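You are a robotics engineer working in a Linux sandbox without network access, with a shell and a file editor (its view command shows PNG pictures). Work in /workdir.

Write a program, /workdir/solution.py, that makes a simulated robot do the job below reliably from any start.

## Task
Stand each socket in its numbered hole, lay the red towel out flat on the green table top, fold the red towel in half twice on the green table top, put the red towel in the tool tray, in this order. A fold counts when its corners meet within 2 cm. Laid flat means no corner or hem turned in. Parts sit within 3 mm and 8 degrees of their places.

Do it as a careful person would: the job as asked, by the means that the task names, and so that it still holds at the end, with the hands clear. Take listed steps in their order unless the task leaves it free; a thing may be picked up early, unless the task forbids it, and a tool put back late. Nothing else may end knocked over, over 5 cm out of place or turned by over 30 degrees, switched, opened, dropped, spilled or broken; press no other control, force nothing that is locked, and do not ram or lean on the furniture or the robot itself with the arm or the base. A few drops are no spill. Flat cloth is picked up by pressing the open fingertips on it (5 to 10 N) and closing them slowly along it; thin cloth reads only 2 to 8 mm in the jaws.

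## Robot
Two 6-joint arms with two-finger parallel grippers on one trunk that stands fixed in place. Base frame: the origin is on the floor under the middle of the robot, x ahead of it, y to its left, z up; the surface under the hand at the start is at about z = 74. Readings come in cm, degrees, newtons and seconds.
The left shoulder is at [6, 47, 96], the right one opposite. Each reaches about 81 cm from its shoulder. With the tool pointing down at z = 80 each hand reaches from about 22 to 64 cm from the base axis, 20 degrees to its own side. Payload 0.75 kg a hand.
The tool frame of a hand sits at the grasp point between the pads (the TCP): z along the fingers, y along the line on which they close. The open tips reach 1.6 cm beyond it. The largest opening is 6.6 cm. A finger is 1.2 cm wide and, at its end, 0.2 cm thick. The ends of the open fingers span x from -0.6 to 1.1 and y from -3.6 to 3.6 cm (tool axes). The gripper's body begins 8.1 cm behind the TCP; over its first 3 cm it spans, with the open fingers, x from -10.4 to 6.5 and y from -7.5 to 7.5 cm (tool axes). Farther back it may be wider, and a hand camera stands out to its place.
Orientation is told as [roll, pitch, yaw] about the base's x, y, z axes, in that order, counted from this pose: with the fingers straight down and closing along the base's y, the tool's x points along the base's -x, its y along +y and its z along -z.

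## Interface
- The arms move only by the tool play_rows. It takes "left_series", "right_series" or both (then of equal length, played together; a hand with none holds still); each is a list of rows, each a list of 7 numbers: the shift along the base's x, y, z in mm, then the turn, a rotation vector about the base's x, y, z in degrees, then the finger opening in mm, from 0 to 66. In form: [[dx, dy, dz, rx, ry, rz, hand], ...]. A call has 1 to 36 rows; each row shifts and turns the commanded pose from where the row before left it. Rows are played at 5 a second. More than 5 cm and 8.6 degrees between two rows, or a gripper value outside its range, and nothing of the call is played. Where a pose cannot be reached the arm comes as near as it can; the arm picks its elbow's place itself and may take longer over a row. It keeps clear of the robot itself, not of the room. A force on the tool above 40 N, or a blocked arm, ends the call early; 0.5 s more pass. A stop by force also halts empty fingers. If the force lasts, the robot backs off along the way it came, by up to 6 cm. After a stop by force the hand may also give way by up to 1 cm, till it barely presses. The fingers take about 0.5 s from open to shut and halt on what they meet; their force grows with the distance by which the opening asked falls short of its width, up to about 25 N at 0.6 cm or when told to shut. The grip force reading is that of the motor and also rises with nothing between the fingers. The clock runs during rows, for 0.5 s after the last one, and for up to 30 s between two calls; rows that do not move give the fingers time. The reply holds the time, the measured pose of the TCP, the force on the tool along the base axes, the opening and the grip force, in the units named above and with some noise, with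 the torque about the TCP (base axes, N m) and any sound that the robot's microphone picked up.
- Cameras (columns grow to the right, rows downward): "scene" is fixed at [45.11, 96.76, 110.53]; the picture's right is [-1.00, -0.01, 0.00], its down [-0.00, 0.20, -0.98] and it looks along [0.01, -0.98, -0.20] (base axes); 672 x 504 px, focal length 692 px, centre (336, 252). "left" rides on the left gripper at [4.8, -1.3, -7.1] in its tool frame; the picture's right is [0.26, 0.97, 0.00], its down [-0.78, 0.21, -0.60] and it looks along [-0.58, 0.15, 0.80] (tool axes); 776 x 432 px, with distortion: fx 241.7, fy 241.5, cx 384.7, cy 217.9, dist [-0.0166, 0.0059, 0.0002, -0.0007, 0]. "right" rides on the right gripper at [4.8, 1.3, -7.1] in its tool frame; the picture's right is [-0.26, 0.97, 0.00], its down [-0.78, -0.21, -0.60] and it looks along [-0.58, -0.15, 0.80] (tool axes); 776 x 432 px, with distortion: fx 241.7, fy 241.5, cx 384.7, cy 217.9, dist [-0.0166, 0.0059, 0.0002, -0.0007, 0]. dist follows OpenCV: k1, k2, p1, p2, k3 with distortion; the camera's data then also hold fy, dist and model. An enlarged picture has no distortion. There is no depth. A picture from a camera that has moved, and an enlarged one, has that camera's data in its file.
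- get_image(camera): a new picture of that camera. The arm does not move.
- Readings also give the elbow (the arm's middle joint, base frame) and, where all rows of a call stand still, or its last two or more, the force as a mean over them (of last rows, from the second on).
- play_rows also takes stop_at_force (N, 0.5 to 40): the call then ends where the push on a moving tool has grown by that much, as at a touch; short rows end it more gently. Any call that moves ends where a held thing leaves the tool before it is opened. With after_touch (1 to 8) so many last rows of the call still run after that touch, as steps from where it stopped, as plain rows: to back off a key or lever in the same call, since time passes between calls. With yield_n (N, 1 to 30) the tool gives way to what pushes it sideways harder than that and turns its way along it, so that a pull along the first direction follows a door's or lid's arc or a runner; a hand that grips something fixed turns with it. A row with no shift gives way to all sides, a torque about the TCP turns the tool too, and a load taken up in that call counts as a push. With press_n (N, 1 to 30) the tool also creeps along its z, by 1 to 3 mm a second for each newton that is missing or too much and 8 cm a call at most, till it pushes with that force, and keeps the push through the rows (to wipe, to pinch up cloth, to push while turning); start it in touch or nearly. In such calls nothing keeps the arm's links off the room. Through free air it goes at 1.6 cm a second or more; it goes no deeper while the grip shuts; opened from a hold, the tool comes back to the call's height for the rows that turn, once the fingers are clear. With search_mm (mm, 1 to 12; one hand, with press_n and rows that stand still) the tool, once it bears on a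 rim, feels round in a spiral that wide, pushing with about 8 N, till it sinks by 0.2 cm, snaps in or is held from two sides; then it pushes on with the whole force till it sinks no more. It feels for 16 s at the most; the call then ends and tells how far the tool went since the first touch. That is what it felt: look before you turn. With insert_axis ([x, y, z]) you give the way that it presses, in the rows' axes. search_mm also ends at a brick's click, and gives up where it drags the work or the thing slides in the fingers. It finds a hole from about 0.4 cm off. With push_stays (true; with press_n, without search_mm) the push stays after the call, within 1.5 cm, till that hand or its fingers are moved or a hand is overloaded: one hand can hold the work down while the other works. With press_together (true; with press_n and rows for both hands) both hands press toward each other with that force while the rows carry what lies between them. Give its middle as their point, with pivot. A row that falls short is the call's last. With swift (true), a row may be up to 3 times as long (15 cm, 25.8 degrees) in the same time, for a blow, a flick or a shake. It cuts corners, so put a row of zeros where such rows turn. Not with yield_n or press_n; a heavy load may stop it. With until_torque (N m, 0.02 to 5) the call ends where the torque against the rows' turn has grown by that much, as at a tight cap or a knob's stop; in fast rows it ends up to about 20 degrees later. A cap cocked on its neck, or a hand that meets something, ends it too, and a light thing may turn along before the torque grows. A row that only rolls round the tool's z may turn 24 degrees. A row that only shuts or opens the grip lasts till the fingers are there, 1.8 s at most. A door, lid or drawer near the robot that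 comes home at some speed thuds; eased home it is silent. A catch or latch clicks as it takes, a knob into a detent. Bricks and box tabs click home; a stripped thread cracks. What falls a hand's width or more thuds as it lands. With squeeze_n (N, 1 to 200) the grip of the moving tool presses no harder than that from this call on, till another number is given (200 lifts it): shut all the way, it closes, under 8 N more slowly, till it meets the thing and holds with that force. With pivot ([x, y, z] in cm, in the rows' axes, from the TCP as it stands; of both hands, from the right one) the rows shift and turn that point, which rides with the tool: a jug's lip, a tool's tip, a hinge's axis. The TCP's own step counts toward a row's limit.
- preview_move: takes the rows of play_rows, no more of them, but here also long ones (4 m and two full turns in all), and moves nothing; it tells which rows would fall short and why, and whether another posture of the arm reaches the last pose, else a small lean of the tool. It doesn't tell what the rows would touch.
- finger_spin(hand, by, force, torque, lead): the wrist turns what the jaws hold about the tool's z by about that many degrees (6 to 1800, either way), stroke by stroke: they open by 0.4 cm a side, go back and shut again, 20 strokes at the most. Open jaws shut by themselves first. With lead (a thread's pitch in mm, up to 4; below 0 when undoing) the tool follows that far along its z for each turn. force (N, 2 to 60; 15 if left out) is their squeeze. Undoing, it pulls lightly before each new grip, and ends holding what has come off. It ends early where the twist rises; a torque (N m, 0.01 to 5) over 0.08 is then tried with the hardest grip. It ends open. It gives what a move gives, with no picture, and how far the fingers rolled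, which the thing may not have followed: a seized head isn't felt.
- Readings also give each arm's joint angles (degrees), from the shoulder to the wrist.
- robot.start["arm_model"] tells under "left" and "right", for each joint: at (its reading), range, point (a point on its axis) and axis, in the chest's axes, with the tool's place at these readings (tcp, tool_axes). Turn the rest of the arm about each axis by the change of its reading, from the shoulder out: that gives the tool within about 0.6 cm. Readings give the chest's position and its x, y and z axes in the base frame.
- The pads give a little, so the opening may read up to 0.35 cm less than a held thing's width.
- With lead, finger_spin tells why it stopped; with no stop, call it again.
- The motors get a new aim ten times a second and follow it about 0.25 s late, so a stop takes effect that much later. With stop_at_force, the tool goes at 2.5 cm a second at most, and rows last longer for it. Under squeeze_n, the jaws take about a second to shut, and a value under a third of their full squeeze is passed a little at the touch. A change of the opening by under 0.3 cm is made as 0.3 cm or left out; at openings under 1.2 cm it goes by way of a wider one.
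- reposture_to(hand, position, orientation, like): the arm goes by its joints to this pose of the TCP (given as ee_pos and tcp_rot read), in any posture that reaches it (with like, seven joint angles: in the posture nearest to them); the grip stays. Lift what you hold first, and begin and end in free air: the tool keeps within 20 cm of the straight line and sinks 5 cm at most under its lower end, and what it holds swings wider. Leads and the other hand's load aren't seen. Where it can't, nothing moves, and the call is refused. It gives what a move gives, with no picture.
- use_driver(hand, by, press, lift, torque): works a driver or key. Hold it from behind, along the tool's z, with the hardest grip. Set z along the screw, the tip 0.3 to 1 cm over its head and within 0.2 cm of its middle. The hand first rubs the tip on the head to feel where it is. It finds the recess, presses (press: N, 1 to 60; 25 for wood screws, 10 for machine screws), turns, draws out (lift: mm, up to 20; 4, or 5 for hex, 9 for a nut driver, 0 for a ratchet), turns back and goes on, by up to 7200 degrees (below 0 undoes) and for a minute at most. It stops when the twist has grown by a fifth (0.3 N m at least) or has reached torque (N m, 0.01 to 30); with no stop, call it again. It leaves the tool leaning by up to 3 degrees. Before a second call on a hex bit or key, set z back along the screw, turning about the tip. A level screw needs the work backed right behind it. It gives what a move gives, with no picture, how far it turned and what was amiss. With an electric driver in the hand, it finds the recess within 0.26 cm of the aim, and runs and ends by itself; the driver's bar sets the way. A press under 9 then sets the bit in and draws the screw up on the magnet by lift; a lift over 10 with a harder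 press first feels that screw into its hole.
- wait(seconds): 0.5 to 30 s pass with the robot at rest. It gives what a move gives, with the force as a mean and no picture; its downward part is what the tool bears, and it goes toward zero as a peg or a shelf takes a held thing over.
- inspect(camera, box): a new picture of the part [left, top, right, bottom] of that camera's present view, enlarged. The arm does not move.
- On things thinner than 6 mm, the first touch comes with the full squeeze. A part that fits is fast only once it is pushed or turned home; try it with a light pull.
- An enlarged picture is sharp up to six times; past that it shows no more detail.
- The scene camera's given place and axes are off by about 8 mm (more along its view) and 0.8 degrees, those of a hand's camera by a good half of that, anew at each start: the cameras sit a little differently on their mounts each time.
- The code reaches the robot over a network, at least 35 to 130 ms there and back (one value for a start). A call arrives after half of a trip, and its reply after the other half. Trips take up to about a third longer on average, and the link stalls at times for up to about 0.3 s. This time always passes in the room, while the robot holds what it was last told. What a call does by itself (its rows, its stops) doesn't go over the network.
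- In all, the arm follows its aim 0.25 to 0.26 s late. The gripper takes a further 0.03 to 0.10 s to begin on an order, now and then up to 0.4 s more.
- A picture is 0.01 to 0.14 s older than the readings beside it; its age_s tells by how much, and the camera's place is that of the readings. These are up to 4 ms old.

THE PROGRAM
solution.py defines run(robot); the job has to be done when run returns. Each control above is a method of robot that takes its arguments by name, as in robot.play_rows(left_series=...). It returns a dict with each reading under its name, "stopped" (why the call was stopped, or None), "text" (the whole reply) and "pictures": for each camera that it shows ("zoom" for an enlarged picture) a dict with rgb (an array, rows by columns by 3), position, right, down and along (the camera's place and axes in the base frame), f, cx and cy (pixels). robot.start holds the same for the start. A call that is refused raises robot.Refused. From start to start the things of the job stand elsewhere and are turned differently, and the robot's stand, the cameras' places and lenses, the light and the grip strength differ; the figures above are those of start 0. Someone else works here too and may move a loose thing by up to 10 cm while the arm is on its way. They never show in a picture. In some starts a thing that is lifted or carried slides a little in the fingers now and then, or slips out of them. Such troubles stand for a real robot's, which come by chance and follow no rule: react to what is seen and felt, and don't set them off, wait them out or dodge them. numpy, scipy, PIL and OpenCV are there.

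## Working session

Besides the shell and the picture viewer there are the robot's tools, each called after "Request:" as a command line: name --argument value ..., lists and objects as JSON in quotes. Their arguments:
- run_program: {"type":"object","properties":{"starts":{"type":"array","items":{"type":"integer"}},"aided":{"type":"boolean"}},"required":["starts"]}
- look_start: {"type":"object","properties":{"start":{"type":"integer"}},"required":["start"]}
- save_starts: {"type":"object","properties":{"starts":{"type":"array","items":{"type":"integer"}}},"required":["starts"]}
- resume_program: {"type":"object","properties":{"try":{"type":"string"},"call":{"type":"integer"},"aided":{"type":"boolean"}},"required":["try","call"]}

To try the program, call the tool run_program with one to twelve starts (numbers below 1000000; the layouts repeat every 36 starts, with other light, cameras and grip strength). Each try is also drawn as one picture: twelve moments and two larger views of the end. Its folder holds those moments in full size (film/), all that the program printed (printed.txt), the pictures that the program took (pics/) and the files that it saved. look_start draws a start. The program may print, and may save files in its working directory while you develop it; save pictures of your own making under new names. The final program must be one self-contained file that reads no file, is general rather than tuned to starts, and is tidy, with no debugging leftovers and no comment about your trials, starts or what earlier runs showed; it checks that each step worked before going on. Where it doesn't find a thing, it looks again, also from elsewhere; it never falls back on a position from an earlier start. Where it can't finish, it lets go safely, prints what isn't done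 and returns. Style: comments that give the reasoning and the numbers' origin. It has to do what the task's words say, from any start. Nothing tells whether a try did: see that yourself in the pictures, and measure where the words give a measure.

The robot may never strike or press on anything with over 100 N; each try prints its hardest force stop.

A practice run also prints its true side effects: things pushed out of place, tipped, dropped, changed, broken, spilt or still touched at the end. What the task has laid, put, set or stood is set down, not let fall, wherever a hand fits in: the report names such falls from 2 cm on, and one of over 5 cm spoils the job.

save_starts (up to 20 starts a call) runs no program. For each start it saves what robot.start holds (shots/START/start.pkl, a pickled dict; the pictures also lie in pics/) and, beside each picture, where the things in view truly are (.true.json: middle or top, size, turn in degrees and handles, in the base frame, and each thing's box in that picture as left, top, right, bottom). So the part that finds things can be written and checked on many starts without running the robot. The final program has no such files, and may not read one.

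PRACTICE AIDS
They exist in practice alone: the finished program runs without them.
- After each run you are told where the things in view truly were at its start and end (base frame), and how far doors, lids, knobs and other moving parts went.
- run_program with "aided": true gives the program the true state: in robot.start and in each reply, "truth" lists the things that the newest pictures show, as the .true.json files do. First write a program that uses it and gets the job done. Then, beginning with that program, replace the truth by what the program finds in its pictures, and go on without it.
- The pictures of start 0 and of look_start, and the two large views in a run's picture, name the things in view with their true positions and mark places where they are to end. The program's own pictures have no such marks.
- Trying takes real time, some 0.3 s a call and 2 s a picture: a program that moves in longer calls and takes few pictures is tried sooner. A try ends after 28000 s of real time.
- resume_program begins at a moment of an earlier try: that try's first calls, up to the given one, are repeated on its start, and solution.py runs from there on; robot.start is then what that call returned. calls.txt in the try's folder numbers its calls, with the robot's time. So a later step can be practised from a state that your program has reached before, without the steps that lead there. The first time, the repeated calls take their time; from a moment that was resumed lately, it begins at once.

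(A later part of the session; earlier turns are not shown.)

```bash
cd /workdir/dev && wc -l p*.py hooks.py && sed -n 1,420p p4_towel.py
```

```text
   558 p1_core.py
   348 p2_vision.py
   602 p3_sockets.py
   587 p3_sockets_028.py
   598 p3_sockets_036.py
   602 p3_sockets_042.py
   927 p4_towel.py
   790 p4_towel_028.py
   817 p4_towel_036.py
   822 p4_towel_042.py
   826 p4_towel_050.py
   835 p4_towel_055.py
   852 p4_towel_056.py
   907 p4_towel_058.py
   927 p4_towel_061.py
    50 p5_main.py
    53 hooks.py
 11101 total
from p3_sockets import *  # dev


# ---------------------------------------------------------------------------- seeing the towel

CLOTH = TABLE + 0.15                # the top of one flat layer
FLAT = np.array([29.3, 39.3])       # depth and width of the flat towel's outline, measured in pictures
CLOTH_PLAN = Plan((20, -64), (90, 46), 0.15)


def cloth_and_bare(view, level):
    """Which cells of the plan a view shows red at this level, and which as table, tray or block."""
    free, (hue, saturation, value) = unhidden(view), view.colours()
    other = view.green() | ((hue > 24) & (saturation > 0.4) & (value > 0.15))
    # The height of raised cloth is uncertain by a cm, so only steep views count there.
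    seen = view.sees(CLOTH_PLAN, TABLE, np.where(np.squeeze(level) > TABLE + 1, 0.7, 1.6))
    return [(view.from_above(CLOTH_PLAN, level, np.float32(mask & free)) > 0.5) & seen for mask in (view.red(), other)]


def blurred(image, weight, cells):
    """An image's local mean over the cells that have weight."""
    weight = np.float32(weight)
    return cv2.GaussianBlur(image * weight, (0, 0), cells) / (cv2.GaussianBlur(weight, (0, 0), cells) + 1e-6)


def quadrilateral(line):
    """The corners where the four straight sides of a line meet, as [left, right][near, far]."""
    corners = cv2.boxPoints(cv2.minAreaRect(line.astype(np.float32))).astype(float)
    for within in (3.0, 1.2, 0.8):
        sides = []
        for a, b in zip(corners, np.roll(corners, -1, 0)):
            along, off = own(np.r_[(a + b) / 2, bearing(b - a)], line).T
            points = line[(np.abs(off) < within) & (np.abs(along) < 0.42 * norm(b - a))]
            fit = cv2.fitLine(np.float32(points if len(points) > 8 else [a, b]), cv2.DIST_L1, 0, 0.01, 0.01).ravel()
            sides.append(np.r_[left_of(fit[:2]), -left_of(fit[:2]) @ fit[2:]])
        meets = np.cross(np.roll(sides, 1, 0), sides)
        corners = meets[:, :2] / (meets[:, 2:] + 1e-9)
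    return np.array([side[np.argsort(side[:, 0])] for side in corners[np.argsort(-corners[:, 1])].reshape(2, 2, 2)])


class Tip:
    """A point of the outline that sticks out; oddness tells how unlike a free corner it looks."""

    def __init__(self, index, place, inward, oddness):
        self.index, self.place, self.inward, self.oddness = index, place, inward, oddness


class Outline:
    """The towel as it lies at a level (one z, or one for each cell). It covers what no view shows bare."""

    STEP = 0.25     # between the points of the line

    def __init__(self, views, level=CLOTH):
        plan, self.level = CLOTH_PLAN, level
        red, bare = zip(*[cloth_and_bare(view, level) for view in views])
        cloth = cv2.morphologyEx(np.uint8(np.any(red, 0) & ~np.any(bare, 0)), cv2.MORPH_CLOSE, disc(2))
        contour = max(cv2.findContours(cloth, cv2.RETR_EXTERNAL, cv2.CHAIN_APPROX_NONE)[0], key=cv2.contourArea, default=None)
        self.area = 0 if contour is None else cv2.contourArea(contour) * plan.cell ** 2
        if self.area < 60:      # a third of the tightest heap
            raise Trouble("the towel was not found")
        self.mask = cv2.drawContours(np.zeros_like(cloth), [contour], -1, 1, -1)
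        self.middle = plan.points[self.mask > 0].mean(0)
        line = ndimage.gaussian_filter1d(plan.place(contour[:, 0, ::-1]), 1.0, axis=0, mode="wrap")
        line = np.r_[line, line[:1]]
        length = np.r_[0, np.cumsum(norm(np.diff(line, axis=0)))]
        self.line = np.stack([np.interp(np.arange(0, length[-1], self.STEP), length, each) for each in line.T], -1)
        self.corners = quadrilateral(self.line)
        outward, leftward = self.corners[:, 1] - self.corners[:, 0], self.corners[0] - self.corners[1]
        self.depths, self.widths = norm(outward), norm(leftward)
        self.outward, self.leftward = unit(outward.sum(0)), unit(leftward.sum(0))
        self.dent = norm(self.corners[:, :, None] - self.line).min(-1).max()
        self.ripple = self.shading(views, red)

    def shading(self, views, reds):
        """How much the brightness varies within a cm: by 1% on a flat layer, by 5 to 15% on folds."""
        inside, total, count = cv2.erode(self.mask, disc(3)) > 0, 0, 0
        for view, red in zip(views, reds):
            seen = inside & (cv2.erode(cv2.morphologyEx(np.uint8(red), cv2.MORPH_CLOSE, disc(6)), disc(2)) > 0)
            light = np.log(view.from_above(CLOTH_PLAN, self.level).astype(np.float32).sum(2) + 15)
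            total, count = total + seen * np.abs(blurred(light, seen, 1.5) - blurred(light, seen, 5)), count + seen
        return blurred(np.float32(total / np.maximum(count, 1)), count > 0, 7)

    def roughness(self, points):
        """About 0 on flat cloth and 2 on a bunch."""
        return np.log(CLOTH_PLAN.sample(self.ripple, points).mean() / 0.015 + 0.2)

    def bends(self, span):
        """At each point of the outline, the inner angle between chords of this length, and the way in."""
        steps = int(span / self.STEP)
        ahead, behind = (unit(np.roll(self.line, k, 0) - self.line) for k in (-steps, steps))
        angle = (bearing(behind.T) - bearing(ahead.T)) % (2 * np.pi)
        return angle / DEG, direction(bearing(ahead.T) + angle / 2).T

    def tips(self):
        """A free corner is square both close by and farther off, and lies flat."""
        (angle, inward), (wide, _) = self.bends(3.0), self.bends(6.0)
        return [Tip(i, self.line[i], inward[i], (min(abs(angle[i] - 95), 40) + min(abs(wide[i] - 92), 40)) / 40
                    + 0.3 * self.roughness(self.line[i] + np.outer(np.arange(1, 7), inward[i])))
                for i in np.flatnonzero((angle == ndimage.minimum_filter1d(angle, 17, mode="wrap")) & (angle < 150))]

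    def promise(self, a, b):
        """How likely two tips are to be the ends of one hem, as log odds: the outline between them
        is then flat, has no kinks and is as long as a side. Fitted to some 3000 pairs of tips."""
        count = len(self.line)
        first, last = min((a.index, b.index), (b.index, a.index), key=lambda ends: (ends[1] - ends[0]) % count)
        arc = (first + np.arange((last - first) % count + 1)) % count
        length, chord = norm(np.diff(self.line[np.r_[arc[::8], last]], axis=0)).sum(), norm(a.place - b.place)
        kinks = self.bends(3.0)[0][arc[10:-10]] - 180
        odds = (4.5 - a.oddness - b.oddness - 1.2 * self.roughness(self.line[arc]) - 0.4 * min(np.abs(FLAT - 0.8 - length).min(), 5)
                - 0.03 * min(np.abs(kinks).max(), 60) - 0.05 * max(kinks.max() - 40, 0) - 1.5 * max(chord - 41, 0))
        # Only a long hem leaves the towel lying crosswise, where there is room for all of it.
        return odds + np.interp(self.area, [800, 1000], [0, 2]) * (chord > 34)

    def measures(self, depth, width, dent):
        """Whether the outline is a full rectangle, with its sides along x and along y within these limits."""
        return self.dent < dent and all(low < size < high for sizes, (low, high) in
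                                        ((self.depths, depth), (self.widths, width)) for size in sizes)

    def is_flat(self, slack=0.4):
        """Square corners show a dent of 0.3 to 0.9, as the picture rounds them. One that is turned in
        by a step of the weave shows more, and a turned hem takes more than 1 off a side."""
        return (self.area > (0.973 - 0.03 * slack) * FLAT.prod()
                and self.measures((28.45 - slack, 31), (38.45 - slack, 41), 0.88 + slack))

    def is_strip(self, slack=0.0):
        """Layers that miss each other by 2 cm make the outline 1 cm deeper across the fold; along
        it, they make it 1 to 2 cm wider and notch its corners."""
        return self.measures((14.1 - slack, 15.6 + slack), (37.4 - 2 * slack, 40.2 + slack), 1.4 + slack)

    def is_quarter(self, slack=0.0):
        """Likewise for the second fold, whose bend takes up 0.2 of the width."""
        return self.measures((13.3 - slack, 15.8 + slack), (17.4 - slack, 20.2 + slack), 1.4 + slack)

    def is_doubled(self):
        """A neat rectangle of little more than half the towel's area has two layers or more."""
        return (0.92 * self.depths.mean() * self.widths.mean() < self.area < 0.58 * FLAT.prod()
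                and max(self.dent, np.ptp(self.depths), np.ptp(self.widths)) < 2.5)

    def side(self, facing):
        """The two ends and the outward normal of the side that faces most nearly this way."""
        sides = [(self.corners[:, 1], self.outward), (self.corners[:, 0], -self.outward),
                 (self.corners[0], self.leftward), (self.corners[1], -self.leftward)]
        return max(sides, key=lambda side: side[1] @ facing)

    def has_moved(self, view):
        """Whether a later view shows bare table well inside the outline."""
        return (cloth_and_bare(view, self.level)[1] & (cv2.erode(self.mask, disc(6)) > 0)).sum() * CLOTH_PLAN.cell ** 2 > 6


# ---------------------------------------------------------------------------- grips on cloth

MIDDLE = 1.0                # y on which the towel is worked, clear of the tray and the block
HAND_GAP = 3.5              # the robot itself stops hands that are within 1.3 by hand_gap()
# How wide the jaws start: at a corner as wide as they can, which holds best. The cloth bends
# in steps of about 2.1, so for a fold they start just wide enough for a ridge of one step a side.
CORNER_PINCH, FOLD_PINCH = 6.3, 5.0
OVERHANG = 2.4              # an end that lies this far over the rim stands out; from 3 on it droops
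RAMP = 0.6                  # the length that cloth loses by rising to the rim
BODY = 15.0                 # the x up to which the robot's own body stops a hand near the table
HOLDS = 0.1                 # one layer reads 0.13 to 0.17 in the jaws, and none reads 0
TWO_LAYERS = 0.18, 0.28     # two read 0.19 to 0.24, and four from 0.38 on
FIRM = 15.0                 # N; the full squeeze reads 20 to 33


def tipped(tip, axes):
    """The pose that has the fingertips at tip."""
    return tip - TIP * axes[:, 2], axes


def shifted(pose, shift):
    return pose[0] + shift, pose[1]


def reaching(arm, tip, heading, tilt):
    """A pose in free air with the fingertips at tip. The hand has this heading and tilt, and then
    leans away from the shoulder, or swings toward the arm's own line, as little as it must."""
    tip = np.array(tip, float)
    radial = arm.radial(tip)
    out, poses = at_height(left_of(direction(radial)), 0), []
    for lean, swing in sorted(itertools.product(np.arange(-30, 71, 2.5) * DEG, np.arange(0, 61, 15) * DEG),
                              key=lambda turns: abs(turns[0]) + 1.5 * turns[1]):
        poses.append(tipped(tip, turn(-lean * out) @ hand_axes(heading + swing * np.sign(wrap(radial - heading)), tilt)))
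        if arm.margin(poses[-1]) > 3 * DEG:
            return poses[-1]
    return max(poses, key=arm.margin)


def reaching_look(arm, place, roll):
    """A pose for looking down from a place, leaning out as little as it must."""
    poses = [looking(arm, place, tilt, roll) for tilt in range(-5, 65, 5)]
    return next((pose for pose in poses if arm.margin(pose) > 8 * DEG), poses[-1])


class Grip:
    """A pinch, the fingertips width apart either side of place. gather is the way that the hand goes
    as the jaws close: the finger toward the towel's bulk then stands still."""

    def __init__(self, arm, place, heading, tilt=0.0, width=0.0, gather=(0.0, 0.0), cost=0.0):
        self.arm, self.place, self.heading, self.tilt = arm, place, heading, tilt
        self.width, self.gather, self.cost = width, np.array(gather), cost

    def pose(self, height, gathered=0.0):
        """The pose with the fingertips at this height."""
        return tipped(at_height(self.place + gathered * self.gather, TABLE + height), hand_axes(self.heading, self.tilt))

    def margin(self):
        return min(self.arm.margin(self.pose(*at)) for at in ((-1.8, 0), (-1.8, 1), (4, 1)))

    def holding_at(self, place, height, spin=0.0):
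        return reaching(self.arm, at_height(place, TABLE + height), self.heading + spin, self.tilt)

    def turned(self, spin):
        return Grip(self.arm, self.place, self.heading + spin, self.tilt, self.width, about_z(spin)[:2, :2] @ self.gather)

    def undoing(self, place):
        """The grip that undoes this one at a place. It starts a little toward the bulk, which lays
        the corner outward, and is tilted, or else swung, as little as the reach needs."""
        radial, grips = self.arm.radial(place), []
        for share, tilt in itertools.product(np.linspace(1, 0, 9), sorted(np.arange(0, 36, 5) * DEG, key=lambda t: abs(t - self.tilt))):
            heading = radial + share * wrap(self.heading - radial)
            grips.append(Grip(self.arm, place + 0.6 * self.gather, heading, tilt, self.width, -1.9 * self.gather))
            if grips[-1].margin() > 0:
                return grips[-1]
        return max(grips, key=Grip.margin)


class Rim:
    """The tray's left rim. Places near it are told by how far they lie into the tray, and how far
    aside from the rim's middle, away from the robot."""

    def __init__(self, tray, wall):
        ways = direction(tray[2] + np.arange(4) * np.pi / 2).T
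        self.inward, self.length = ways[ways[:, 1].argmin()], TRAY_SIZE[ways[:, 1].argmin() % 2]
        self.middle = tray[:2] - self.length / 2 * self.inward
        self.heading, self.wall = bearing(left_of(self.inward)), wall

    def at(self, along, aside=0.0):
        return self.middle + along * self.inward + aside * left_of(self.inward)

    def own(self, points):
        return own(np.r_[self.middle, bearing(self.inward)], points)

    def overhang(self, outline):
        """The place of the middle of an outline's right end."""
        return self.own(outline.side(self.inward)[0].mean(0))

    def bears(self, outline):
        """Whether an outline's right end lies so over the rim that a finger can get under it."""
        over, aside = self.overhang(outline)
        return 1.0 < over < 5 and abs(aside) < 4 and outline.side(self.inward)[1] @ self.inward > np.cos(12 * DEG)

    def draped(self):
        """The level of cloth that leans on the rim, for each cell of the plan: it rises over the last 6 cm."""
        return np.interp(self.own(CLOTH_PLAN.points)[..., :1], [-6, -0.5], [CLOTH + 0.15, TRAY_RIM + 0.4])

    def scoop(self, along, aside, height, opening=0.0, roll=55, spin=0.0):
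        """The pose of a hand that leans back over the tray by roll degrees, with its lower fingertip at this place.
        The flatter that finger lies, the farther it gets under cloth; but the wrist, 24 back from the
        fingertips and 4 thick, keeps 1 off the wall."""
        room = self.at(along, aside)[1] - self.wall - 1
        roll = min(roll * DEG, np.arcsin(min(room / 24, 1)) - np.arctan2(4, 24))
        axes = about_z(self.heading + spin) @ turn([roll, 0, 0]) @ hand_axes(0)
        return tipped(at_height(self.at(along, aside), TABLE + height) + opening / 2 * axes[:, 1], axes)

    def end_in(self, views):
        """How long an end is that two views show over the rim, and how far aside its near corner lies; None if
        they show none. It may droop or curl up, so its hem is found where the two lines of sight cross."""
        level, sights = TRAY_RIM + 0.2, []
        for view in views:
            places = self.own(CLOTH_PLAN.points[view.from_above(CLOTH_PLAN, level, np.float32(view.red())) > 0.5])
            along, aside = places[(np.abs(places[:, 0] - 3.5) < 4.5) & (np.abs(places[:, 1]) < 13)].T
            near = np.percentile(aside, 1) if len(aside) else 0.0
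            middle, eye = along[np.abs(aside - near - 5) < 1.5], view.pose()[0]
            if len(middle) * CLOTH_PLAN.cell ** 2 < 2:
                return None
            over = np.percentile(middle, 99)
            sights.append((over, (self.own(eye)[0] - over) / (eye[2] - level)))
        (first, first_slant), (second, slant) = sights
        rise = (second - first) / (first_slant - slant)
        note('SIGHTS', first, second, 'rise', rise)  # dev
        return np.hypot(second + rise * slant, rise), near


class Hands:
    """Pinching, carrying and laying cloth, with one hand or both."""

    def __init__(self, rig, tray, block):
        self.rig, self.tray, self.block = rig, tray, block

    # ------------------------------------------------------------ choosing grips

    def unobstructed(self, grip):
        """Whether a grip keeps off the table's edge, the robot's body, the wall, the tray's rim and the block."""
        points = hand_points(grip.pose(0), grip.width)
        near = ((np.abs(beyond(self.tray, TRAY_SIZE, points)) < 1.5) & (points[:, 2] < TRAY_RIM + 1)
                | (beyond(self.block, BLOCK_SIZE, points) < 1.5) & (points[:, 2] < BLOCK_TOP + SOCKET_HEIGHT))
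        return (points[:2, 0].min() > self.rig.front + 0.5 and points[:, 0].min() > BODY
                and self.rig.wall_gap(grip.pose(0)) > 1 and not near.any())

    def grips_at(self, arm, place, across, width, gather=0.0, cost=0.0, least_tilt=0.0):
        """The grips that an arm can take at a place, closing along the angle across; the best come first."""
        found = []
        for side in (-1, 1):
            swing = wrap(across + side * np.pi / 2 - arm.radial(place))
            for tilt in np.arange(least_tilt, 36 * DEG, 5 * DEG) if abs(swing) < 120 * DEG else ():
                grip = Grip(arm, place, arm.radial(place) + swing, tilt, width, gather * direction(across),
                            cost + 0.5 * tilt + 0.2 * abs(swing))
                if grip.margin() > 0 and self.unobstructed(grip):
                    found.append(grip)
                    break
        return sorted(found, key=lambda grip: grip.cost)

    def corner_grips(self, arm, tip, least_tilt=0.0):
        """Grips with the outer finger just inside a corner, best closing along its diagonal: a ridge
        along a hem would tuck the whole hem in."""
        found = []
        for off in np.arange(-45, 46, 15) * DEG:
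            across = bearing(tip.inward) + off
            place = tip.place + 1.7 * tip.inward + CORNER_PINCH / 2 * direction(across)
            found += self.grips_at(arm, place, across, CORNER_PINCH, CORNER_PINCH / 2, cost=2 * abs(off), least_tilt=least_tilt)
        return sorted(found, key=lambda grip: grip.cost)

    def edge_grips(self, arm, edge, normal):
        """The best grip, if any, whose outer finger starts on the table 0.7 off an edge and goes in by 4.7.
        It rides over the lower layers' edges and catches the upper one."""
        return self.grips_at(arm, edge - 1.7 * normal, bearing(-normal), 4.8, 2.3)[:1]

    def pair(self, choices, end):
        """The best two grips that the hands can take together, carry side by side and undo at x = end,
        keeping apart. choices(arm, least_tilt) gives a hand's grips; tilting parts the hands' backs."""
        rig = self.rig
        pairs = [two for tilt in (0, 20 * DEG, 30 * DEG) for two in itertools.product(*[choices(arm, tilt) for arm in rig.arms])]
        for a, b in sorted(pairs, key=lambda two: two[0].cost + two[1].cost):
            line = a.place + a.gather - b.place - b.gather
            spin, half = wrap(np.pi / 2 - bearing(line)), max(norm(line) - 1, 16) / 2
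            side_by_side = [(grip.turned(spin), MIDDLE + grip.arm.side * half) for grip in (a, b)]

            def key_poses():
                yield [grip.pose(0, 1) for grip in (a, b)]
                yield from zip(*[grip.arm.by_joints(grip.pose(6)) for grip in (a, b)])
                for x, height in ((rig.front - 3, 20), (45, 20), (65, 25), (end, 3)):
                    yield [grip.holding_at((x, y), height) for grip, y in side_by_side]
                yield [grip.undoing(np.array([end, y])).pose(0) for grip, y in side_by_side]

            if (all(-150 * DEG < grip.arm.side * grip.heading < 70 * DEG for grip, _ in side_by_side)
                    and all(rig.hand_gap(*two) > HAND_GAP for two in key_poses())):
                return [a, b]
        return None

    # ------------------------------------------------------------ taking hold and letting go

    def holding(self, grips):
        return all(grip.arm.opening > HOLDS for grip in grips)

    def hover(self, grips, outline):
        """Bring the open hands over their grips; True if the towel still lies as it did."""
        rig, arms = self.rig, [grip.arm for grip in grips]
        ways = {arm: arm.by_joints(looking(arm, (36, 32 * arm.side, 100))) for arm in rig.arms}
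        ways.update({grip.arm: grip.arm.by_joints(grip.holding_at(grip.place, 9)) for grip in grips})
        rig.move(ways, speed=20, openings={grip.arm: grip.width for grip in grips}, rest=1)
        there = all(norm(grip.arm.tip()[:2] - grip.place) < 2.5 for grip in grips)
        moved = any(outline.has_moved(rig.look(arm)) for arm in arms)
        if moved or not there: note('HOVER', there, moved)  # dev
        return there and not moved

    def press_down(self, grips, force):
        """Press the fingertips on the table; gives how far each hand is held back. The shoulder is a
        spring, of 19000 / reach^2 N for each cm. It alone is aimed lower, so the jaws stay level."""
        depths = {grip.arm: force * norm(grip.place - grip.arm.shoulder[:2]) ** 2 / 19000 for grip in grips}
        self.rig.move({grip.arm: [grip.arm.dipped(grip.pose(0.2 + 0.8 * np.sin(grip.tilt)), depths[grip.arm])] for grip in grips},
                      speed=3, rest=1)
        return depths

    def ease_off(self, depths, height):
        """Take the pressure off, and rise by height."""
        self.rig.move({arm: [shifted(arm.dipped(arm.pose(), -depth), height * UP)] for arm, depth in depths.items()}, speed=5)

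    def slide_jaws(self, grips, openings):
        """Take the jaws through openings, while the hands go their gathering way in step with them."""
        shares = np.abs(np.subtract(openings, grips[0].arm.asked)) / grips[0].width
        self.rig.play({grip.arm: grip.arm.rows([shifted(grip.arm.pose(), at_height(share * grip.gather, 0)) for share in shares])
                       for grip in grips}, {grip.arm: openings for grip in grips})

    def tighten(self, arms):
        """Jaws that friction has halted keep a weak squeeze until they are told to shut anew."""
        for slack in (0.1, 0.4, 0.4):
            weak = [arm for arm in arms if arm.squeeze < FIRM and arm.opening > HOLDS]
            if weak:
                self.rig.jaws({arm: [max(arm.opening + slack, 0.35), 0.0, 0.0] for arm in weak})

    def pinch(self, grips, force):
        """Press the open fingertips on the cloth and close them along it; True if all hold."""
        rig = self.rig
        rig.move({grip.arm: [grip.pose(3)] for grip in grips}, speed=8)
        rig.move({grip.arm: [grip.pose(1.2)] for grip in grips}, speed=5)
        depths = self.press_down(grips, force)
        for grip in grips:  # dev
            grip.log = dict(arm=grip.arm.name, call=CLOCK[1], tilt=round(grip.tilt / DEG), short=depths[grip.arm], off=grip.arm.tip() - at_height(grip.place, TABLE), heading=grip.heading, place=grip.place, before=tw(None), press=force, gather=grip.gather)  # dev
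        self.slide_jaws(grips, [*np.linspace(grips[0].width, 1.4, 7)[1:], 0.0, 0.0])
        for grip in grips: grip.log.update(shut=grip.arm.opening, shuttip=grip.arm.tip(), shutc=tw(None))  # dev
        self.ease_off(depths, 0.3)
        for grip in grips: grip.log.update(tries=[(grip.arm.opening, grip.arm.squeeze)], eased=grip.arm.tip())  # dev
        self.tighten([grip.arm for grip in grips])
        for grip in grips: grip.log.update(lifted=grip.arm.opening, corners=tw(None))  # dev
        note('pinch', *[(g.log['arm'], int(g.heading / DEG), g.log['tilt'], g.log['shut'], g.log['lifted'], g.arm.squeeze) for g in grips], force, *[g.log['tries'] for g in grips]); tw('pinched')  # dev
        for grip in grips: keep('grip' + grip.arm.name, grip.log)  # dev
        return self.holding(grips)

    def unpinch(self, grips):
        """Undo the pinches: press on the table and open the jaws along it, which draws each ridge flat."""
        grips = [grip.undoing(grip.arm.tip()[:2]) for grip in grips]
        self.rig.move({grip.arm: [grip.pose(0.8)] for grip in grips}, speed=5)
        depths = self.press_down(grips, 4.0)
        tw('pressed')  # dev
        self.slide_jaws(grips, [*np.linspace(1.0, grips[0].width, 6), grips[0].width])
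        tw('opened')  # dev
        self.ease_off(depths, 4)
        self.lift_off(grips)

    def let_go(self, grips):
```

```bash
cd /workdir/dev && sed -n 420,930p p4_towel.py
```

```text
    def let_go(self, grips):
        """Open the jaws where they are: a fold's ridge is to stay."""
        self.rig.jaws({grip.arm: [2.0, 4.0] for grip in grips})
        self.rig.move({grip.arm: [shifted(grip.arm.pose(), 4 * UP)] for grip in grips}, speed=5)
        self.lift_off(grips)

    def lift_off(self, grips):
        tw('left')  # dev
        self.rig.move({grip.arm: [grip.holding_at(grip.arm.tip(), 12)] for grip in grips}, speed=15)

    def give_up(self, grips):
        """Lower whatever the hands still hold to the table, well inside its edge, and let go."""
        rig, held = self.rig, [grip for grip in grips if self.holding([grip])]
        low = max(grip.arm.tip()[2] for grip in grips) < TABLE + 8
        if len(held) == 1 and not low:
            return self.trail(held[0])
        if held and not low:
            self.carry(held, [[grip.holding_at((np.clip(grip.arm.tip()[0], rig.front + 14, 54), grip.arm.tip()[1]), height)
                               for height in (8, 2.5)] for grip in held], speed=10)
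        if held:
            self.unpinch(held)
        self.lift_off(grips)

    # ------------------------------------------------------------ carrying and laying

    def carry(self, grips, ways, **options):
        """Take the grips along their ways ([pose, ...] for each); True if the towel came along."""
        return self.rig.move({grip.arm: way for grip, way in zip(grips, ways)}, **options) and self.holding(grips)

    def lay(self, grips, ends, toward, stops):
        """Take the grips through stops, each a way short of their ends and a height."""
        def through(stops, **options):
            return self.carry(grips, [[grip.holding_at(end - short * toward, height) for short, height in stops]
                                      for grip, end in zip(grips, ends)], **options)

        # The hands' lean changes along the way, so it is worked out anew for every 5 cm.
        way = np.concatenate([np.linspace(a, b, 2 + int(norm(np.subtract(b, a)) / 5))[1:] for a, b in zip(stops, stops[1:-1])])
        held = through(stops[:1], speed=12, rest=3)
        tw('hanging')  # dev
        held = held and through(way, speed=9) and through(stops[-1:], speed=4)
        tw('down')  # dev
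        return held

    def drag_over_edge(self, grips, ends, hanging, height):
        """Let the cloth hang down past the table's near edge and drag it up over that edge: its hem
        never has to land on end, and what still hangs keeps the rest taut."""
        run = np.mean(ends, 0)[0] - self.rig.front + 3.5
        return self.lay(grips, ends, np.array([1, 0]),
                        [(run, hanging + 2.5), (run, hanging - 5), (run - 5, hanging - 6), (2, height + 1.2), (0, height)])

    def touch_down(self, grips, ends, toward, hanging, run, height):
        """Land the hem at a flat angle, so that it trails, and lay the rest behind the hands. Where the
        run is shorter than the cloth, a step back half way takes up the rest in a soft pleat."""
        pleat = max(hanging + 4 - run, 0) / 2
        half = (run - 7 - pleat) / 2
        return self.lay(grips, ends, toward,
                        [(run, hanging + 2), (run - 7, hanging - 2.5), (half, (hanging + pleat) / 2),
                         (half + pleat, (hanging - pleat) / 2), (2, height + 1.2), (0, height)])

    def trail(self, grip):
        """Let the towel hang from one hand and draw it out across the table, so that its corners part."""
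        arm, other = grip.arm, next(arm for arm in self.rig.arms if arm is not grip.arm)
        note('TRAIL', arm.name)  # dev
        self.rig.go(other, *other.by_joints(looking(other, (36, 38 * other.side, 104))), speed=20, opening=FULL_OPEN)
        grip = grip.turned(wrap(-0.25 * np.pi * arm.side - grip.heading))
        self.carry([grip], [[grip.holding_at(arm.tip(), 30)]], speed=14)
        if self.lay([grip], [np.array([43, MIDDLE + 22 * arm.side])], np.array([0, arm.side]), [(30, 32), (2, 4), (0, 2.5)]):
            self.unpinch([grip])
        else:
            self.let_go([grip])

    def stretch(self, grips):
        """Part the hands until the cloth between them holds them back, then slacken it; gives their distance.
        Free arms keep step within 0.2; a lag of 0.8 is about 3 N."""
        rig, lag, width = self.rig, 0, 0

        def part(by):
            before = norm(rig.left.tip() - rig.right.tip())
            rig.move({arm: [shifted(arm.pose(), [0, arm.side * by / 2, 0])] for arm in rig.arms}, speed=4, rest=1)
            return before, norm(rig.left.tip() - rig.right.tip())

        while lag < 0.8 and width < 46 and self.holding(grips):
            before, width = part(2.0)
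            lag = max(lag + 1.9 - (width - before), 0)
        return part(-lag - 1.0)[1]


# ---------------------------------------------------------------------------- the towel

class Towel(Hands):
    """Lays the towel flat, folds it twice and puts it in the tray."""

    def __init__(self, rig, tray, block):
        super().__init__(rig, tray, block)
        self.outline = None
        self.missed = np.zeros((0, 2))      # tips at which a pinch has failed since the towel last moved
        self.drags = 0                      # one-handed drags in a row
        self.turned = 0.0                   # by how much the spreadings have turned the towel
        self.uses = np.zeros(4)             # how much each hem has been held of late
        self.peels = 0                      # tries at opening a folded towel
        self.rounds = 0                     # moves of the towel in all

    @property
    def rim(self):
        return Rim(self.tray, self.rig.wall)

    def views(self, near, apart):
        """Views from four places either side of y = near, which between them leave nothing hidden by the fingers."""
        rig, views = self.rig, []
        for x, y, roll in ((43, apart, 30), (38, apart - 1, -30)):
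            poses = {arm: reaching_look(arm, (x, near + arm.side * y, 105), arm.side * roll) for arm in rig.arms}
            for arm in rig.arms:
                rig.unwind(arm, poses[arm])
            rig.move({arm: arm.by_joints(poses[arm]) for arm in rig.arms}, speed=20, rest=2,
                     openings=dict.fromkeys(rig.arms, FULL_OPEN))
            views += [rig.look(arm) for arm in rig.arms]
        return views

    def look(self, near=MIDDLE):
        """See the towel. If it is not where it was expected (y = near), look again where it is, or to both sides."""
        sides = [-22, 20, MIDDLE]
        for _ in range(5):
            try:
                self.outline = Outline(self.views(near, 16))
            except Trouble:
                if not sides:
                    raise
                near = sides.pop(0)
                continue
            o = self.outline; keep('outline', (o.line, 4)); note('OUTLINE area', int(o.area), 'middle', o.middle, o.depths, o.widths, o.dent, 0 if o.is_flat() else 1 if o.is_strip() else 2 if o.is_quarter() else None); tw('seen')  # dev
            if abs(np.clip(self.outline.middle[1], -22, 20) - near) < 13:
                return
            near = np.clip(self.outline.middle[1], -22, 20)

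    def look_at_rim(self):
        """See the towel where it is folded, between the table's middle and the tray."""
        try:
            self.outline = Outline(self.views(-9, 21), self.rim.draped())
        except Trouble:
            self.look()
        o = self.outline; keep('outline', (o.line, 4)); note('OUTLINE area', int(o.area), 'middle', o.middle, o.depths, o.widths, o.dent, 0 if o.is_flat() else 1 if o.is_strip() else 2 if o.is_quarter() else None, 'over', self.rim.own(o.corners[1]).ravel()); tw('seen')  # dev

    # ------------------------------------------------------------ laying out

    def hem(self, a, b):
        """Which of the towel's four hems two tips would be the ends of, told by the way they face."""
        across = left_of(a.place - b.place)
        return round((bearing(across * np.sign(across @ (a.inward + b.inward))) - self.turned) / (np.pi / 2)) % 4

    def promise(self, a, b):
        """A hem's promise, less for tips that were missed, and for a hem that has been held of late:
        what one way of laying has left turned in, only another way brings out."""
        misses = sum((norm(self.missed - tip.place) < 4).sum() for tip in (a, b))
        return self.outline.promise(a, b) - 0.8 * misses - 2.5 * self.uses[self.hem(a, b)]

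    def far_end(self, hanging):
        """The x at which hands that lay outward end: the hem then lies on the table, if they reach so far."""
        return min(self.rig.front + 3 + hanging, 59)

    def spreading_grips(self, a, b):
        """Grips for two tips, and whether the towel is then laid outward: it keeps the same side up,
        as turning it over would turn the held hem back."""
        for left, right in sorted([(a, b), (b, a)], key=lambda two: two[1].place[1] - two[0].place[1]):
            outward = (left.inward + right.inward) @ left_of(left.place - right.place) > 0
            grips = unit(left.place - right.place)[1] > -0.4 and self.pair(
                lambda arm, tilt: self.corner_grips(arm, left if arm is self.rig.left else right, tilt),
                self.far_end(28) if outward else self.rig.front + 9)
            if grips:
                return grips, outward
        return None

    def spread(self, grips, outward, hem):
        """Lift the towel by two pinches, stretch it between them and lay it down."""
        rig = self.rig
        line, centre = (rig.left.tip() - rig.right.tip())[:2], (rig.left.tip() + rig.right.tip())[:2] / 2
        spin, width = wrap(np.pi / 2 - bearing(line)), max(norm(line) - 1.0, 16)

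        def rising(grip, share):
            half = (norm(line) + share * (width - norm(line))) / 2 * direction(bearing(line) + share * spin)
            place = centre + share * ((42 if outward else 50, MIDDLE) - centre) + grip.arm.side * half
            return grip.holding_at(place, 4 + 22 * np.sqrt(share), share * spin)

        note('spread', outward, int(spin / DEG), *[int((g.heading + spin) / DEG) for g in grips])  # dev
        if not self.carry(grips, [[rising(grip, share) for share in (0, 0.1, 0.4, 0.7, 1)] for grip in grips], speed=12):
            return self.give_up(grips)
        grips = [grip.turned(spin) for grip in grips]
        width = self.stretch(grips)
        inset = 1.2 + 2 * np.mean([np.abs(grip.gather) for grip in grips], axis=0)
        long_hem = width + 2 * inset[1] > FLAT.mean()
        note('eased', width, width + 2 * inset[1], rig.left.opening, rig.right.opening); tw('taut')  # dev
        hanging = FLAT[0 if long_hem else 1] - inset[0]
        end = self.far_end(hanging) if outward else rig.front + 4 + inset[0]
        ends = [np.array([end, MIDDLE + grip.arm.side * width / 2]) for grip in grips]
        if not self.holding(grips):
            laid = False
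        elif outward and long_hem:
            laid = self.drag_over_edge(grips, ends, hanging, 2.5)
        else:
            laid = self.touch_down(grips, ends, np.array([1 if outward else -1, 0]), hanging,
                                   end - rig.front if outward else 70 - 0.4 * max(hanging - 26, 0) - end, 2.5)
        if not laid:
            return self.give_up(grips)
        self.uses = 0.6 * self.uses + np.eye(4)[hem]
        self.turned = np.pi * outward - hem * np.pi / 2
        self.unpinch(grips)

    def drag(self, grip, shift):
        """Drag the towel over the table by one pinch."""
        out = grip.place + shift - grip.arm.shoulder[:2]
        end = grip.arm.shoulder[:2] + unit(out) * min(norm(out), 63)
        end = np.maximum(end, [self.rig.front + 8, -24])
        note('DRAG', grip.arm.name, grip.place, end, label(grip.place - 1.5 * grip.gather))  # dev
        self.carry([grip], [[grip.holding_at(grip.arm.tip(), 4), grip.holding_at(end, 4), grip.holding_at(end, 2.5)]], speed=12)
        self.give_up([grip])

    def take(self, grips, tips):
        """Pinch at these tips; True if all hold. A miss is undone and remembered."""
        if self.hover(grips, self.outline):
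            if self.pinch(grips, 6.0):
                self.missed = np.zeros((0, 2))
                return True
            tips = [tip for tip, grip in zip(tips, grips) if not self.holding([grip])]
            self.unpinch(grips)
        self.missed = np.r_[self.missed, [tip.place for tip in tips]]
        return False

    def open_further(self):
        """One step toward a flat towel. Hung up by the two ends of any hem, it falls open. If the
        best hems are out of reach, they are dragged nearer; with no hem at all, it is trailed."""
        outline, tips = self.outline, self.outline.tips()
        pairs = sorted(((self.promise(a, b), a, b) for a, b in itertools.combinations(tips, 2) if norm(a.place - b.place) > 16),
                       key=lambda pair: -pair[0])
        shift = (45, MIDDLE) - np.mean([outline.middle, *[(a.place + b.place) / 2 for _, a, b in pairs[:1]]], axis=0)
        may_drag = norm(shift) > 5 and self.drags < 2
        for promise, a, b in pairs:
            if may_drag and promise < pairs[0][0] - 1.2:
                break
            chosen = self.spreading_grips(a, b)
            if chosen:
                note('CHOSEN', promise, *[x for t in (a, b) for x in (t.place, t.oddness, label(t.place))], 'best', pairs[0][0], 'hem', self.hem(a, b), self.uses)  # dev
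                self.drags = 0
                if self.take(chosen[0], sorted((a, b), key=lambda tip: norm(tip.place - chosen[0][0].place))):
                    self.spread(*chosen, self.hem(a, b))
                return
        # A drag pulls the foremost tip, as cloth cannot be pushed; a trail takes the likeliest corner.
        lead = unit(shift) / 6 * may_drag
        for tip in sorted(tips, key=lambda tip: tip.oddness - tip.place @ lead + (norm(self.missed - tip.place) < 4).sum()):
            grips = sorted((grip for arm in self.rig.arms for grip in self.corner_grips(arm, tip)),
                           key=lambda grip: grip.cost + max(norm(grip.place + shift - grip.arm.shoulder[:2]) - 63, 0) / 5)[:1]
            if grips:
                self.drags = self.drags + 1 if may_drag else 0
                if self.take(grips, [tip]):
                    self.uses = np.zeros(4)
                    if may_drag:
                        self.drag(grips[0], shift)
                    else:
                        self.trail(grips[0])
                return
        raise Trouble("the towel lies out of reach")

    def peel(self):
        """Open a folded towel. A pinch would take all its layers, so the upper one is caught by its
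        edge, next to a corner. The sides are tried in turn, first those that folding leaves open."""
        for facing in np.roll([(0, -1), (0, 1), (-1, 0), (1, 0)], -self.peels, axis=0):
            self.peels += 1
            ends, normal = self.outline.side(facing)
            edge = ends[0] + 3 * unit(ends[1] - ends[0])
            for arm in sorted(self.rig.arms, key=lambda arm: norm(edge - arm.shoulder[:2])):
                grips = self.edge_grips(arm, edge, normal)
                if grips:
                    note('PEEL', arm.name, facing, edge)  # dev
                    if self.hover(grips, self.outline):
                        self.pinch(grips, 4.0)
                        self.uses = np.zeros(4)
                        return self.trail(grips[0]) if self.holding(grips) else self.unpinch(grips)
                    return None
        return self.open_further()

    # ------------------------------------------------------------ folding

    def fold_lengthwise(self):
        """The first fold: each hand pinches one end of the long middle line. Lifted by that ridge, the
        towel falls in half by itself; nothing has to be aimed at a corner, and no corner is creased.
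        It is laid on the table in line with the tray, its right end just over the rim; True if so."""
        rig, outline, rim = self.rig, self.outline, self.rim
        hanging = (FLAT[0] - FOLD_PINCH) / 2
        grips = self.pair(lambda arm, tilt: self.grips_at(
            arm, outline.corners[int(arm is rig.right)].mean(0) - arm.side * 1.8 * outline.leftward,
            bearing(outline.outward), FOLD_PINCH, least_tilt=tilt), rim.middle[0])
        note('FOLD1', bool(grips))  # dev
        if not grips:
            return self.open_further()
        if not self.hover(grips, outline):
            return False
        if not self.pinch(grips, 7.0):
            return self.unpinch(grips)
        width = norm(rig.left.tip() - rig.right.tip())
        lifted = self.carry(grips, [[grip.holding_at(grip.arm.tip(), hanging + 5)] for grip in grips], speed=8, rest=1)
        tw('up')  # dev
        grips = [grip.turned(rim.heading - bearing(outline.outward)) for grip in grips]
        # The strip's middle line comes to lie 4.6 behind the fingertips.
        right = rim.at(OVERHANG + RAMP - (FLAT[1] - width) / 2, 4.6)
        ends = [right - width * rim.inward, right]
        if not (lifted and self.drag_over_edge(grips, ends, hanging, 4.0)
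                and self.carry(grips[:1], [[grips[0].holding_at(ends[0], 2.2)]], speed=4)):
            return self.give_up(grips)
        self.let_go(grips)
        return True

    def take_at_rim(self):
        """Take the middle of the end that lies over the rim. The lower finger goes in under it and up the tray's
        wall, which is 0.3 thick, so the jaws close on all its layers. Gives the place aside and the length
        in the jaws, or None if the towel has moved meanwhile."""
        rig, arm, rim, width = self.rig, self.rig.right, self.rim, 5.0
        over, aside = rim.overhang(self.outline)
        note('RIM over', over, 'aside', aside)  # dev
        rig.move({rig.left: rig.left.by_joints(looking(rig.left, (36, 32, 100))),
                  arm: arm.by_joints(rim.scoop(over + 1.8, aside, 8, width))}, speed=20, openings={arm: width}, rest=1)
        if self.outline.has_moved(rig.look(arm)):
            note('HOVER moved')  # dev
            return None
        rig.go(arm, *[rim.scoop(over + 1.8, aside, height, width) for height in (3, 0.7)], speed=6, rest=1)
        note('LOW', rim.own(arm.tip()), arm.tip()[2]); tw('low')  # dev
        rig.go(arm, rim.scoop(0.4, aside, 0.7, width), rim.scoop(0.4, aside, 2.3, width), speed=4, rest=1)
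        note('UNDER', rim.own(arm.tip()), arm.tip()[2]); tw('under')  # dev
        self.scoop_jaws(0.2, aside, 2.6, [3.5, 2.0, 0.5, 0.0, 0.0, 0.0])
        self.tighten([arm])
        note('TAKEN', rim.own(arm.tip()), arm.tip()[2], arm.opening, arm.squeeze)  # dev
        return aside, over - rim.own(arm.tip())[0]

    def hem_stays(self):
        """Whether a layer has stayed under the lower finger: it then shows red right beside that fingertip."""
        view, (place, axes) = self.rig.look(self.rig.right), self.rig.right.pose()
        beside = [place + axes @ [x, y, TIP + 0.8] for x in np.linspace(0.2, 1.0, 5) for y in np.linspace(-1.8, -1.0, 5)]
        columns, rows = view.pixels(np.array(beside)).round().astype(int).T
        note('BAND', view.red()[rows, columns].mean()); tw('taken')  # dev
        return view.red()[rows, columns].mean() > 0.5

    def scoop_jaws(self, along, aside, height, openings, spin=0.0):
        """Take the right hand's jaws through openings, with the lower fingertip standing still."""
        arm = self.rig.right
        poses = [self.rim.scoop(along, aside, height, opening, spin=spin) for opening in openings]
        self.rig.play({arm: arm.rows(poses)}, {arm: openings})

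    def leave_at_rim(self, along, aside, spin=0.0):
        """Open the jaws, and draw the lower finger out from under the end that lies over the rim."""
        self.scoop_jaws(along, aside, 3.0, [1.5, 3.0, 3.0], spin)
        self.rig.go(self.rig.right, *[self.rim.scoop(along + back, aside, height, 3.0, spin=spin)
                                      for back, height in ((3.8, 2.8), (5, 10))], speed=6)
        tw('left')  # dev

    def lead(self, aside, *stops, spin=0.0, **options):
        """Take the right hand through stops in line with the tray, each a way along, a height and a roll; True if
        it still holds. For more reach it only rolls further, about the held hem: any other lean would skew the strip."""
        arm, way = self.rig.right, []
        for along, height, least in stops:
            poses = [self.rim.scoop(along, aside, height, 0, roll, spin) for roll in range(least, 61, 5)]
            way.append(next((pose for pose in poses if arm.margin(pose) > 3 * DEG), max(poses, key=arm.margin)))
        return self.rig.go(arm, *way, **options) and arm.opening > HOLDS

    def turn_over(self, aside, length):
        """Lift the strip, of which this length hangs from the right hand, and land its free end in the tray.
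        Drawn out to the left from there, both its layers trail straight. True if the hand still holds."""
        held = self.lead(aside, (0, 6, 50), (-4, 20, 15), (-2, length - 2, 0), (17, length + 3, 0), speed=12, rest=4)
        tw('hung')  # dev
        return held and self.lead(aside, (10, length - 3, 0), (-12, length / 2 + 1, 0), speed=9)

    def draw_out(self, aside, start):
        """Draw the strip out till the hand is at start, and bring the hand most of the way back, on an arc flat
        enough to leave the lower half at rest. Gives two views from that arc, or None if the hold is lost."""
        arm, views = self.rig.right, []
        held = self.lead(aside, (start + 5, 7, 0), speed=9) and self.lead(aside, (start, 4, 0), speed=4, rest=1)
        note('LAID', self.rim.own(arm.tip()), arm.tip()[2], start, arm.opening); tw('laid')  # dev
        for arc in (((0.9, 8.5, 0), (0.75, 11.5, 0), (0.5, 14, 0)), ((0.3, 12, 15), (0.15, 10, 30))):
            if not (held and self.lead(aside, *[(share * start, height, roll) for share, height, roll in arc], speed=8, rest=2)):
                return None
            views.append(self.rig.look(arm))
        return views

    def fold_crosswise(self, aside, held):
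        """The second fold. The right hand, which has taken the strip's end from the rim, lays the other
        end there in its place, and brings its own end back onto that one."""
        arm, rim = self.rig.right, self.rim
        aside = aside / 2 - 1.5     # the free end hangs some 1.5 toward the side of the first fold
        length, grip = FLAT[1] - held, Grip(arm, rim.at(0, aside), rim.heading, width=FOLD_PINCH)
        # Rising to the hand takes up 1.1 of the strip.
        start, miss = OVERHANG + RAMP + 1.1 - length, -1
        for _ in range(4):
            # An end that lies too far in is drawn out further; one that falls short has to be laid anew.
            ready = self.turn_over(aside, length) if miss < 0 else self.lead(aside, (start / 2, 14, 0), speed=9)
            views = ready and self.draw_out(aside, start)
            if not views:
                return self.give_up([grip])
            over, near = rim.end_in(views) or (0.0, aside - 7)
            note('CORNER', over, near); tw('top')  # dev
            miss = over - OVERHANG
            if -0.6 < miss < 0.4:
                break
            start -= miss
        # Once let go, the hem lies 0.8 short of where it is held, and its near corner 7 aside from the fingertips.
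        end, beside = over + 0.8 - held, near + 7
        spin = (beside - aside) / (end - start)
        if not (self.lead(beside, (end - 3.5, 7.5, 40), (end - 1, 4.6, 55), spin=spin, speed=8)
                and self.lead(beside, (end, 3.0, 55), spin=spin, speed=4, rest=1)):
            return self.give_up([grip])
        note('ARC', rim.own(arm.tip()), arm.tip()[2], end, beside, arm.opening); tw('down'); self.rig.look(arm)  # dev
        return self.leave_at_rim(end, beside, spin)

    # ------------------------------------------------------------ into the tray

    def stow(self, aside, held):
        """Draw the folded towel in over the rim by its four hems. The jaws keep these together:
        drawn by its bend, the towel would unroll by a step of the weave."""
        rig, arm, rim = self.rig, self.rig.right, self.rim
        # The bend is to lie 1 to 3 inside the rim. The hems fall 1 farther than they are held.
        end = min((rim.length + FLAT[1] / 2) / 2, 22.5) - held - 1
        # The hand stands up as far as the wall makes it; 16 back from the fingertips it is 7.5 to a side.
        roll = min(np.arcsin((rim.at(end)[1] - rig.wall - 9) / 16) / DEG, 30)
        rig.go(arm, rim.scoop(3, aside, 4.5), rim.scoop(end / 2, aside / 2, 5, 0, 30), rim.scoop(end - 1, 0, 3.4, 0, roll), speed=7)
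        note('TRAY', TRUTH.get('tool tray', {}).get('centre'))  # dev
        rig.go(arm, rim.scoop(end, 0, 1.9, 0, roll), speed=4, rest=1)
        note('STOWED', arm.tip(), arm.opening, roll, TRUTH.get('tool tray', {}).get('centre')); tw('down')  # dev
        rig.jaws({arm: [1.5, 3.0]})
        rig.go(arm, shifted(arm.pose(), at_height(0.8 * rim.inward, 2.5)), shifted(arm.pose(), 10 * UP), speed=6)
        tw('left')  # dev

    def look_at_tray(self):
        """Find the tray anew; gives the towel's outline if it is in sight there."""
        views = tray_views(self.rig, self.tray)
        tray = find_tray(views)
        if tray is None:
            raise Trouble("the tray was not found")
        self.tray = tray
        try:
            return Outline(views)
        except Trouble:
            return None

    # ------------------------------------------------------------ the three steps

    def count_round(self):
        self.rounds += 1
        if CLOCK[0] > self.limit: raise Trouble('time')  # dev
        if self.rounds > 60:
            raise Trouble("the towel does not come to lie as it should")

    def lay_flat(self):
        """Open the towel until it lies flat. The picture's measures are themselves uncertain by some mm,
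        so the limits widen a little each time that the towel only just misses them."""
        near_misses, self.peels = 0, 0
        while not self.outline.is_flat(min(0.05 * max(near_misses - 1, 0), 0.4)):
            self.count_round()
            if CLOCK[0] > self.limit - 160: raise Trouble('time')  # dev
            near_misses += self.outline.is_flat()
            if self.outline.is_doubled():
                self.peel()
            else:
                self.open_further()
            self.look()
        note('FLAT')  # dev

    def fold_twice(self, slack):
        """Fold the flat towel twice; True if both folds have come out right."""
        self.look_at_tray()
        while self.outline.is_flat():
            self.count_round()
            if self.fold_lengthwise():
                self.look_at_rim()
            else:
                self.look()
            meet('fold1')  # dev
        folded = self.outline.is_strip(slack)
        for _ in range(2):
            if folded and self.outline.is_strip(slack + 0.7) and self.rim.bears(self.outline):
                self.count_round()
                taken = self.take_at_rim()
                if taken and not self.hem_stays() and self.rig.right.opening > HOLDS:
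                    self.fold_crosswise(*taken)
                elif taken:
                    self.leave_at_rim(0.4, taken[0])
                self.look_at_rim()
                meet('fold2')  # dev
        return folded and self.outline.is_quarter(slack)

    def put_away(self, slack):
        """Put the folded towel in the tray; True if it lies there, still folded. That the jaws get all four
        hems also proves that these meet; where they get only one half's, that half is laid anew."""
        arm = self.rig.right
        for _ in range(4):
            if not (self.outline.is_quarter(slack) and self.rim.bears(self.outline)):
                break
            self.count_round()
            taken = self.take_at_rim()
            if taken and not self.hem_stays() and arm.opening > TWO_LAYERS[1]:
                self.stow(*taken)
                seen = self.look_at_tray()
                meet('stow')  # dev
                if seen: note('OUTLINE area', int(seen.area), 'middle', seen.middle, seen.depths, seen.widths, seen.dent, 'beyond', beyond(self.tray, TRAY_SIZE, seen.line).max(), 2 if seen.is_quarter() else None)  # dev
                # Seen from aside, a towel that lies raised on the tray's floor looks up to 1.7 larger.
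                if seen and beyond(self.tray, TRAY_SIZE, seen.line).max() < 1.2 and seen.is_quarter(1.7):
                    return True
            elif taken and TWO_LAYERS[0] < arm.opening <= TWO_LAYERS[1]:
                self.fold_crosswise(*taken)
            elif taken:
                self.leave_at_rim(0.4, taken[0])
            self.look_at_rim()
            meet('stow')  # dev
        return False
```

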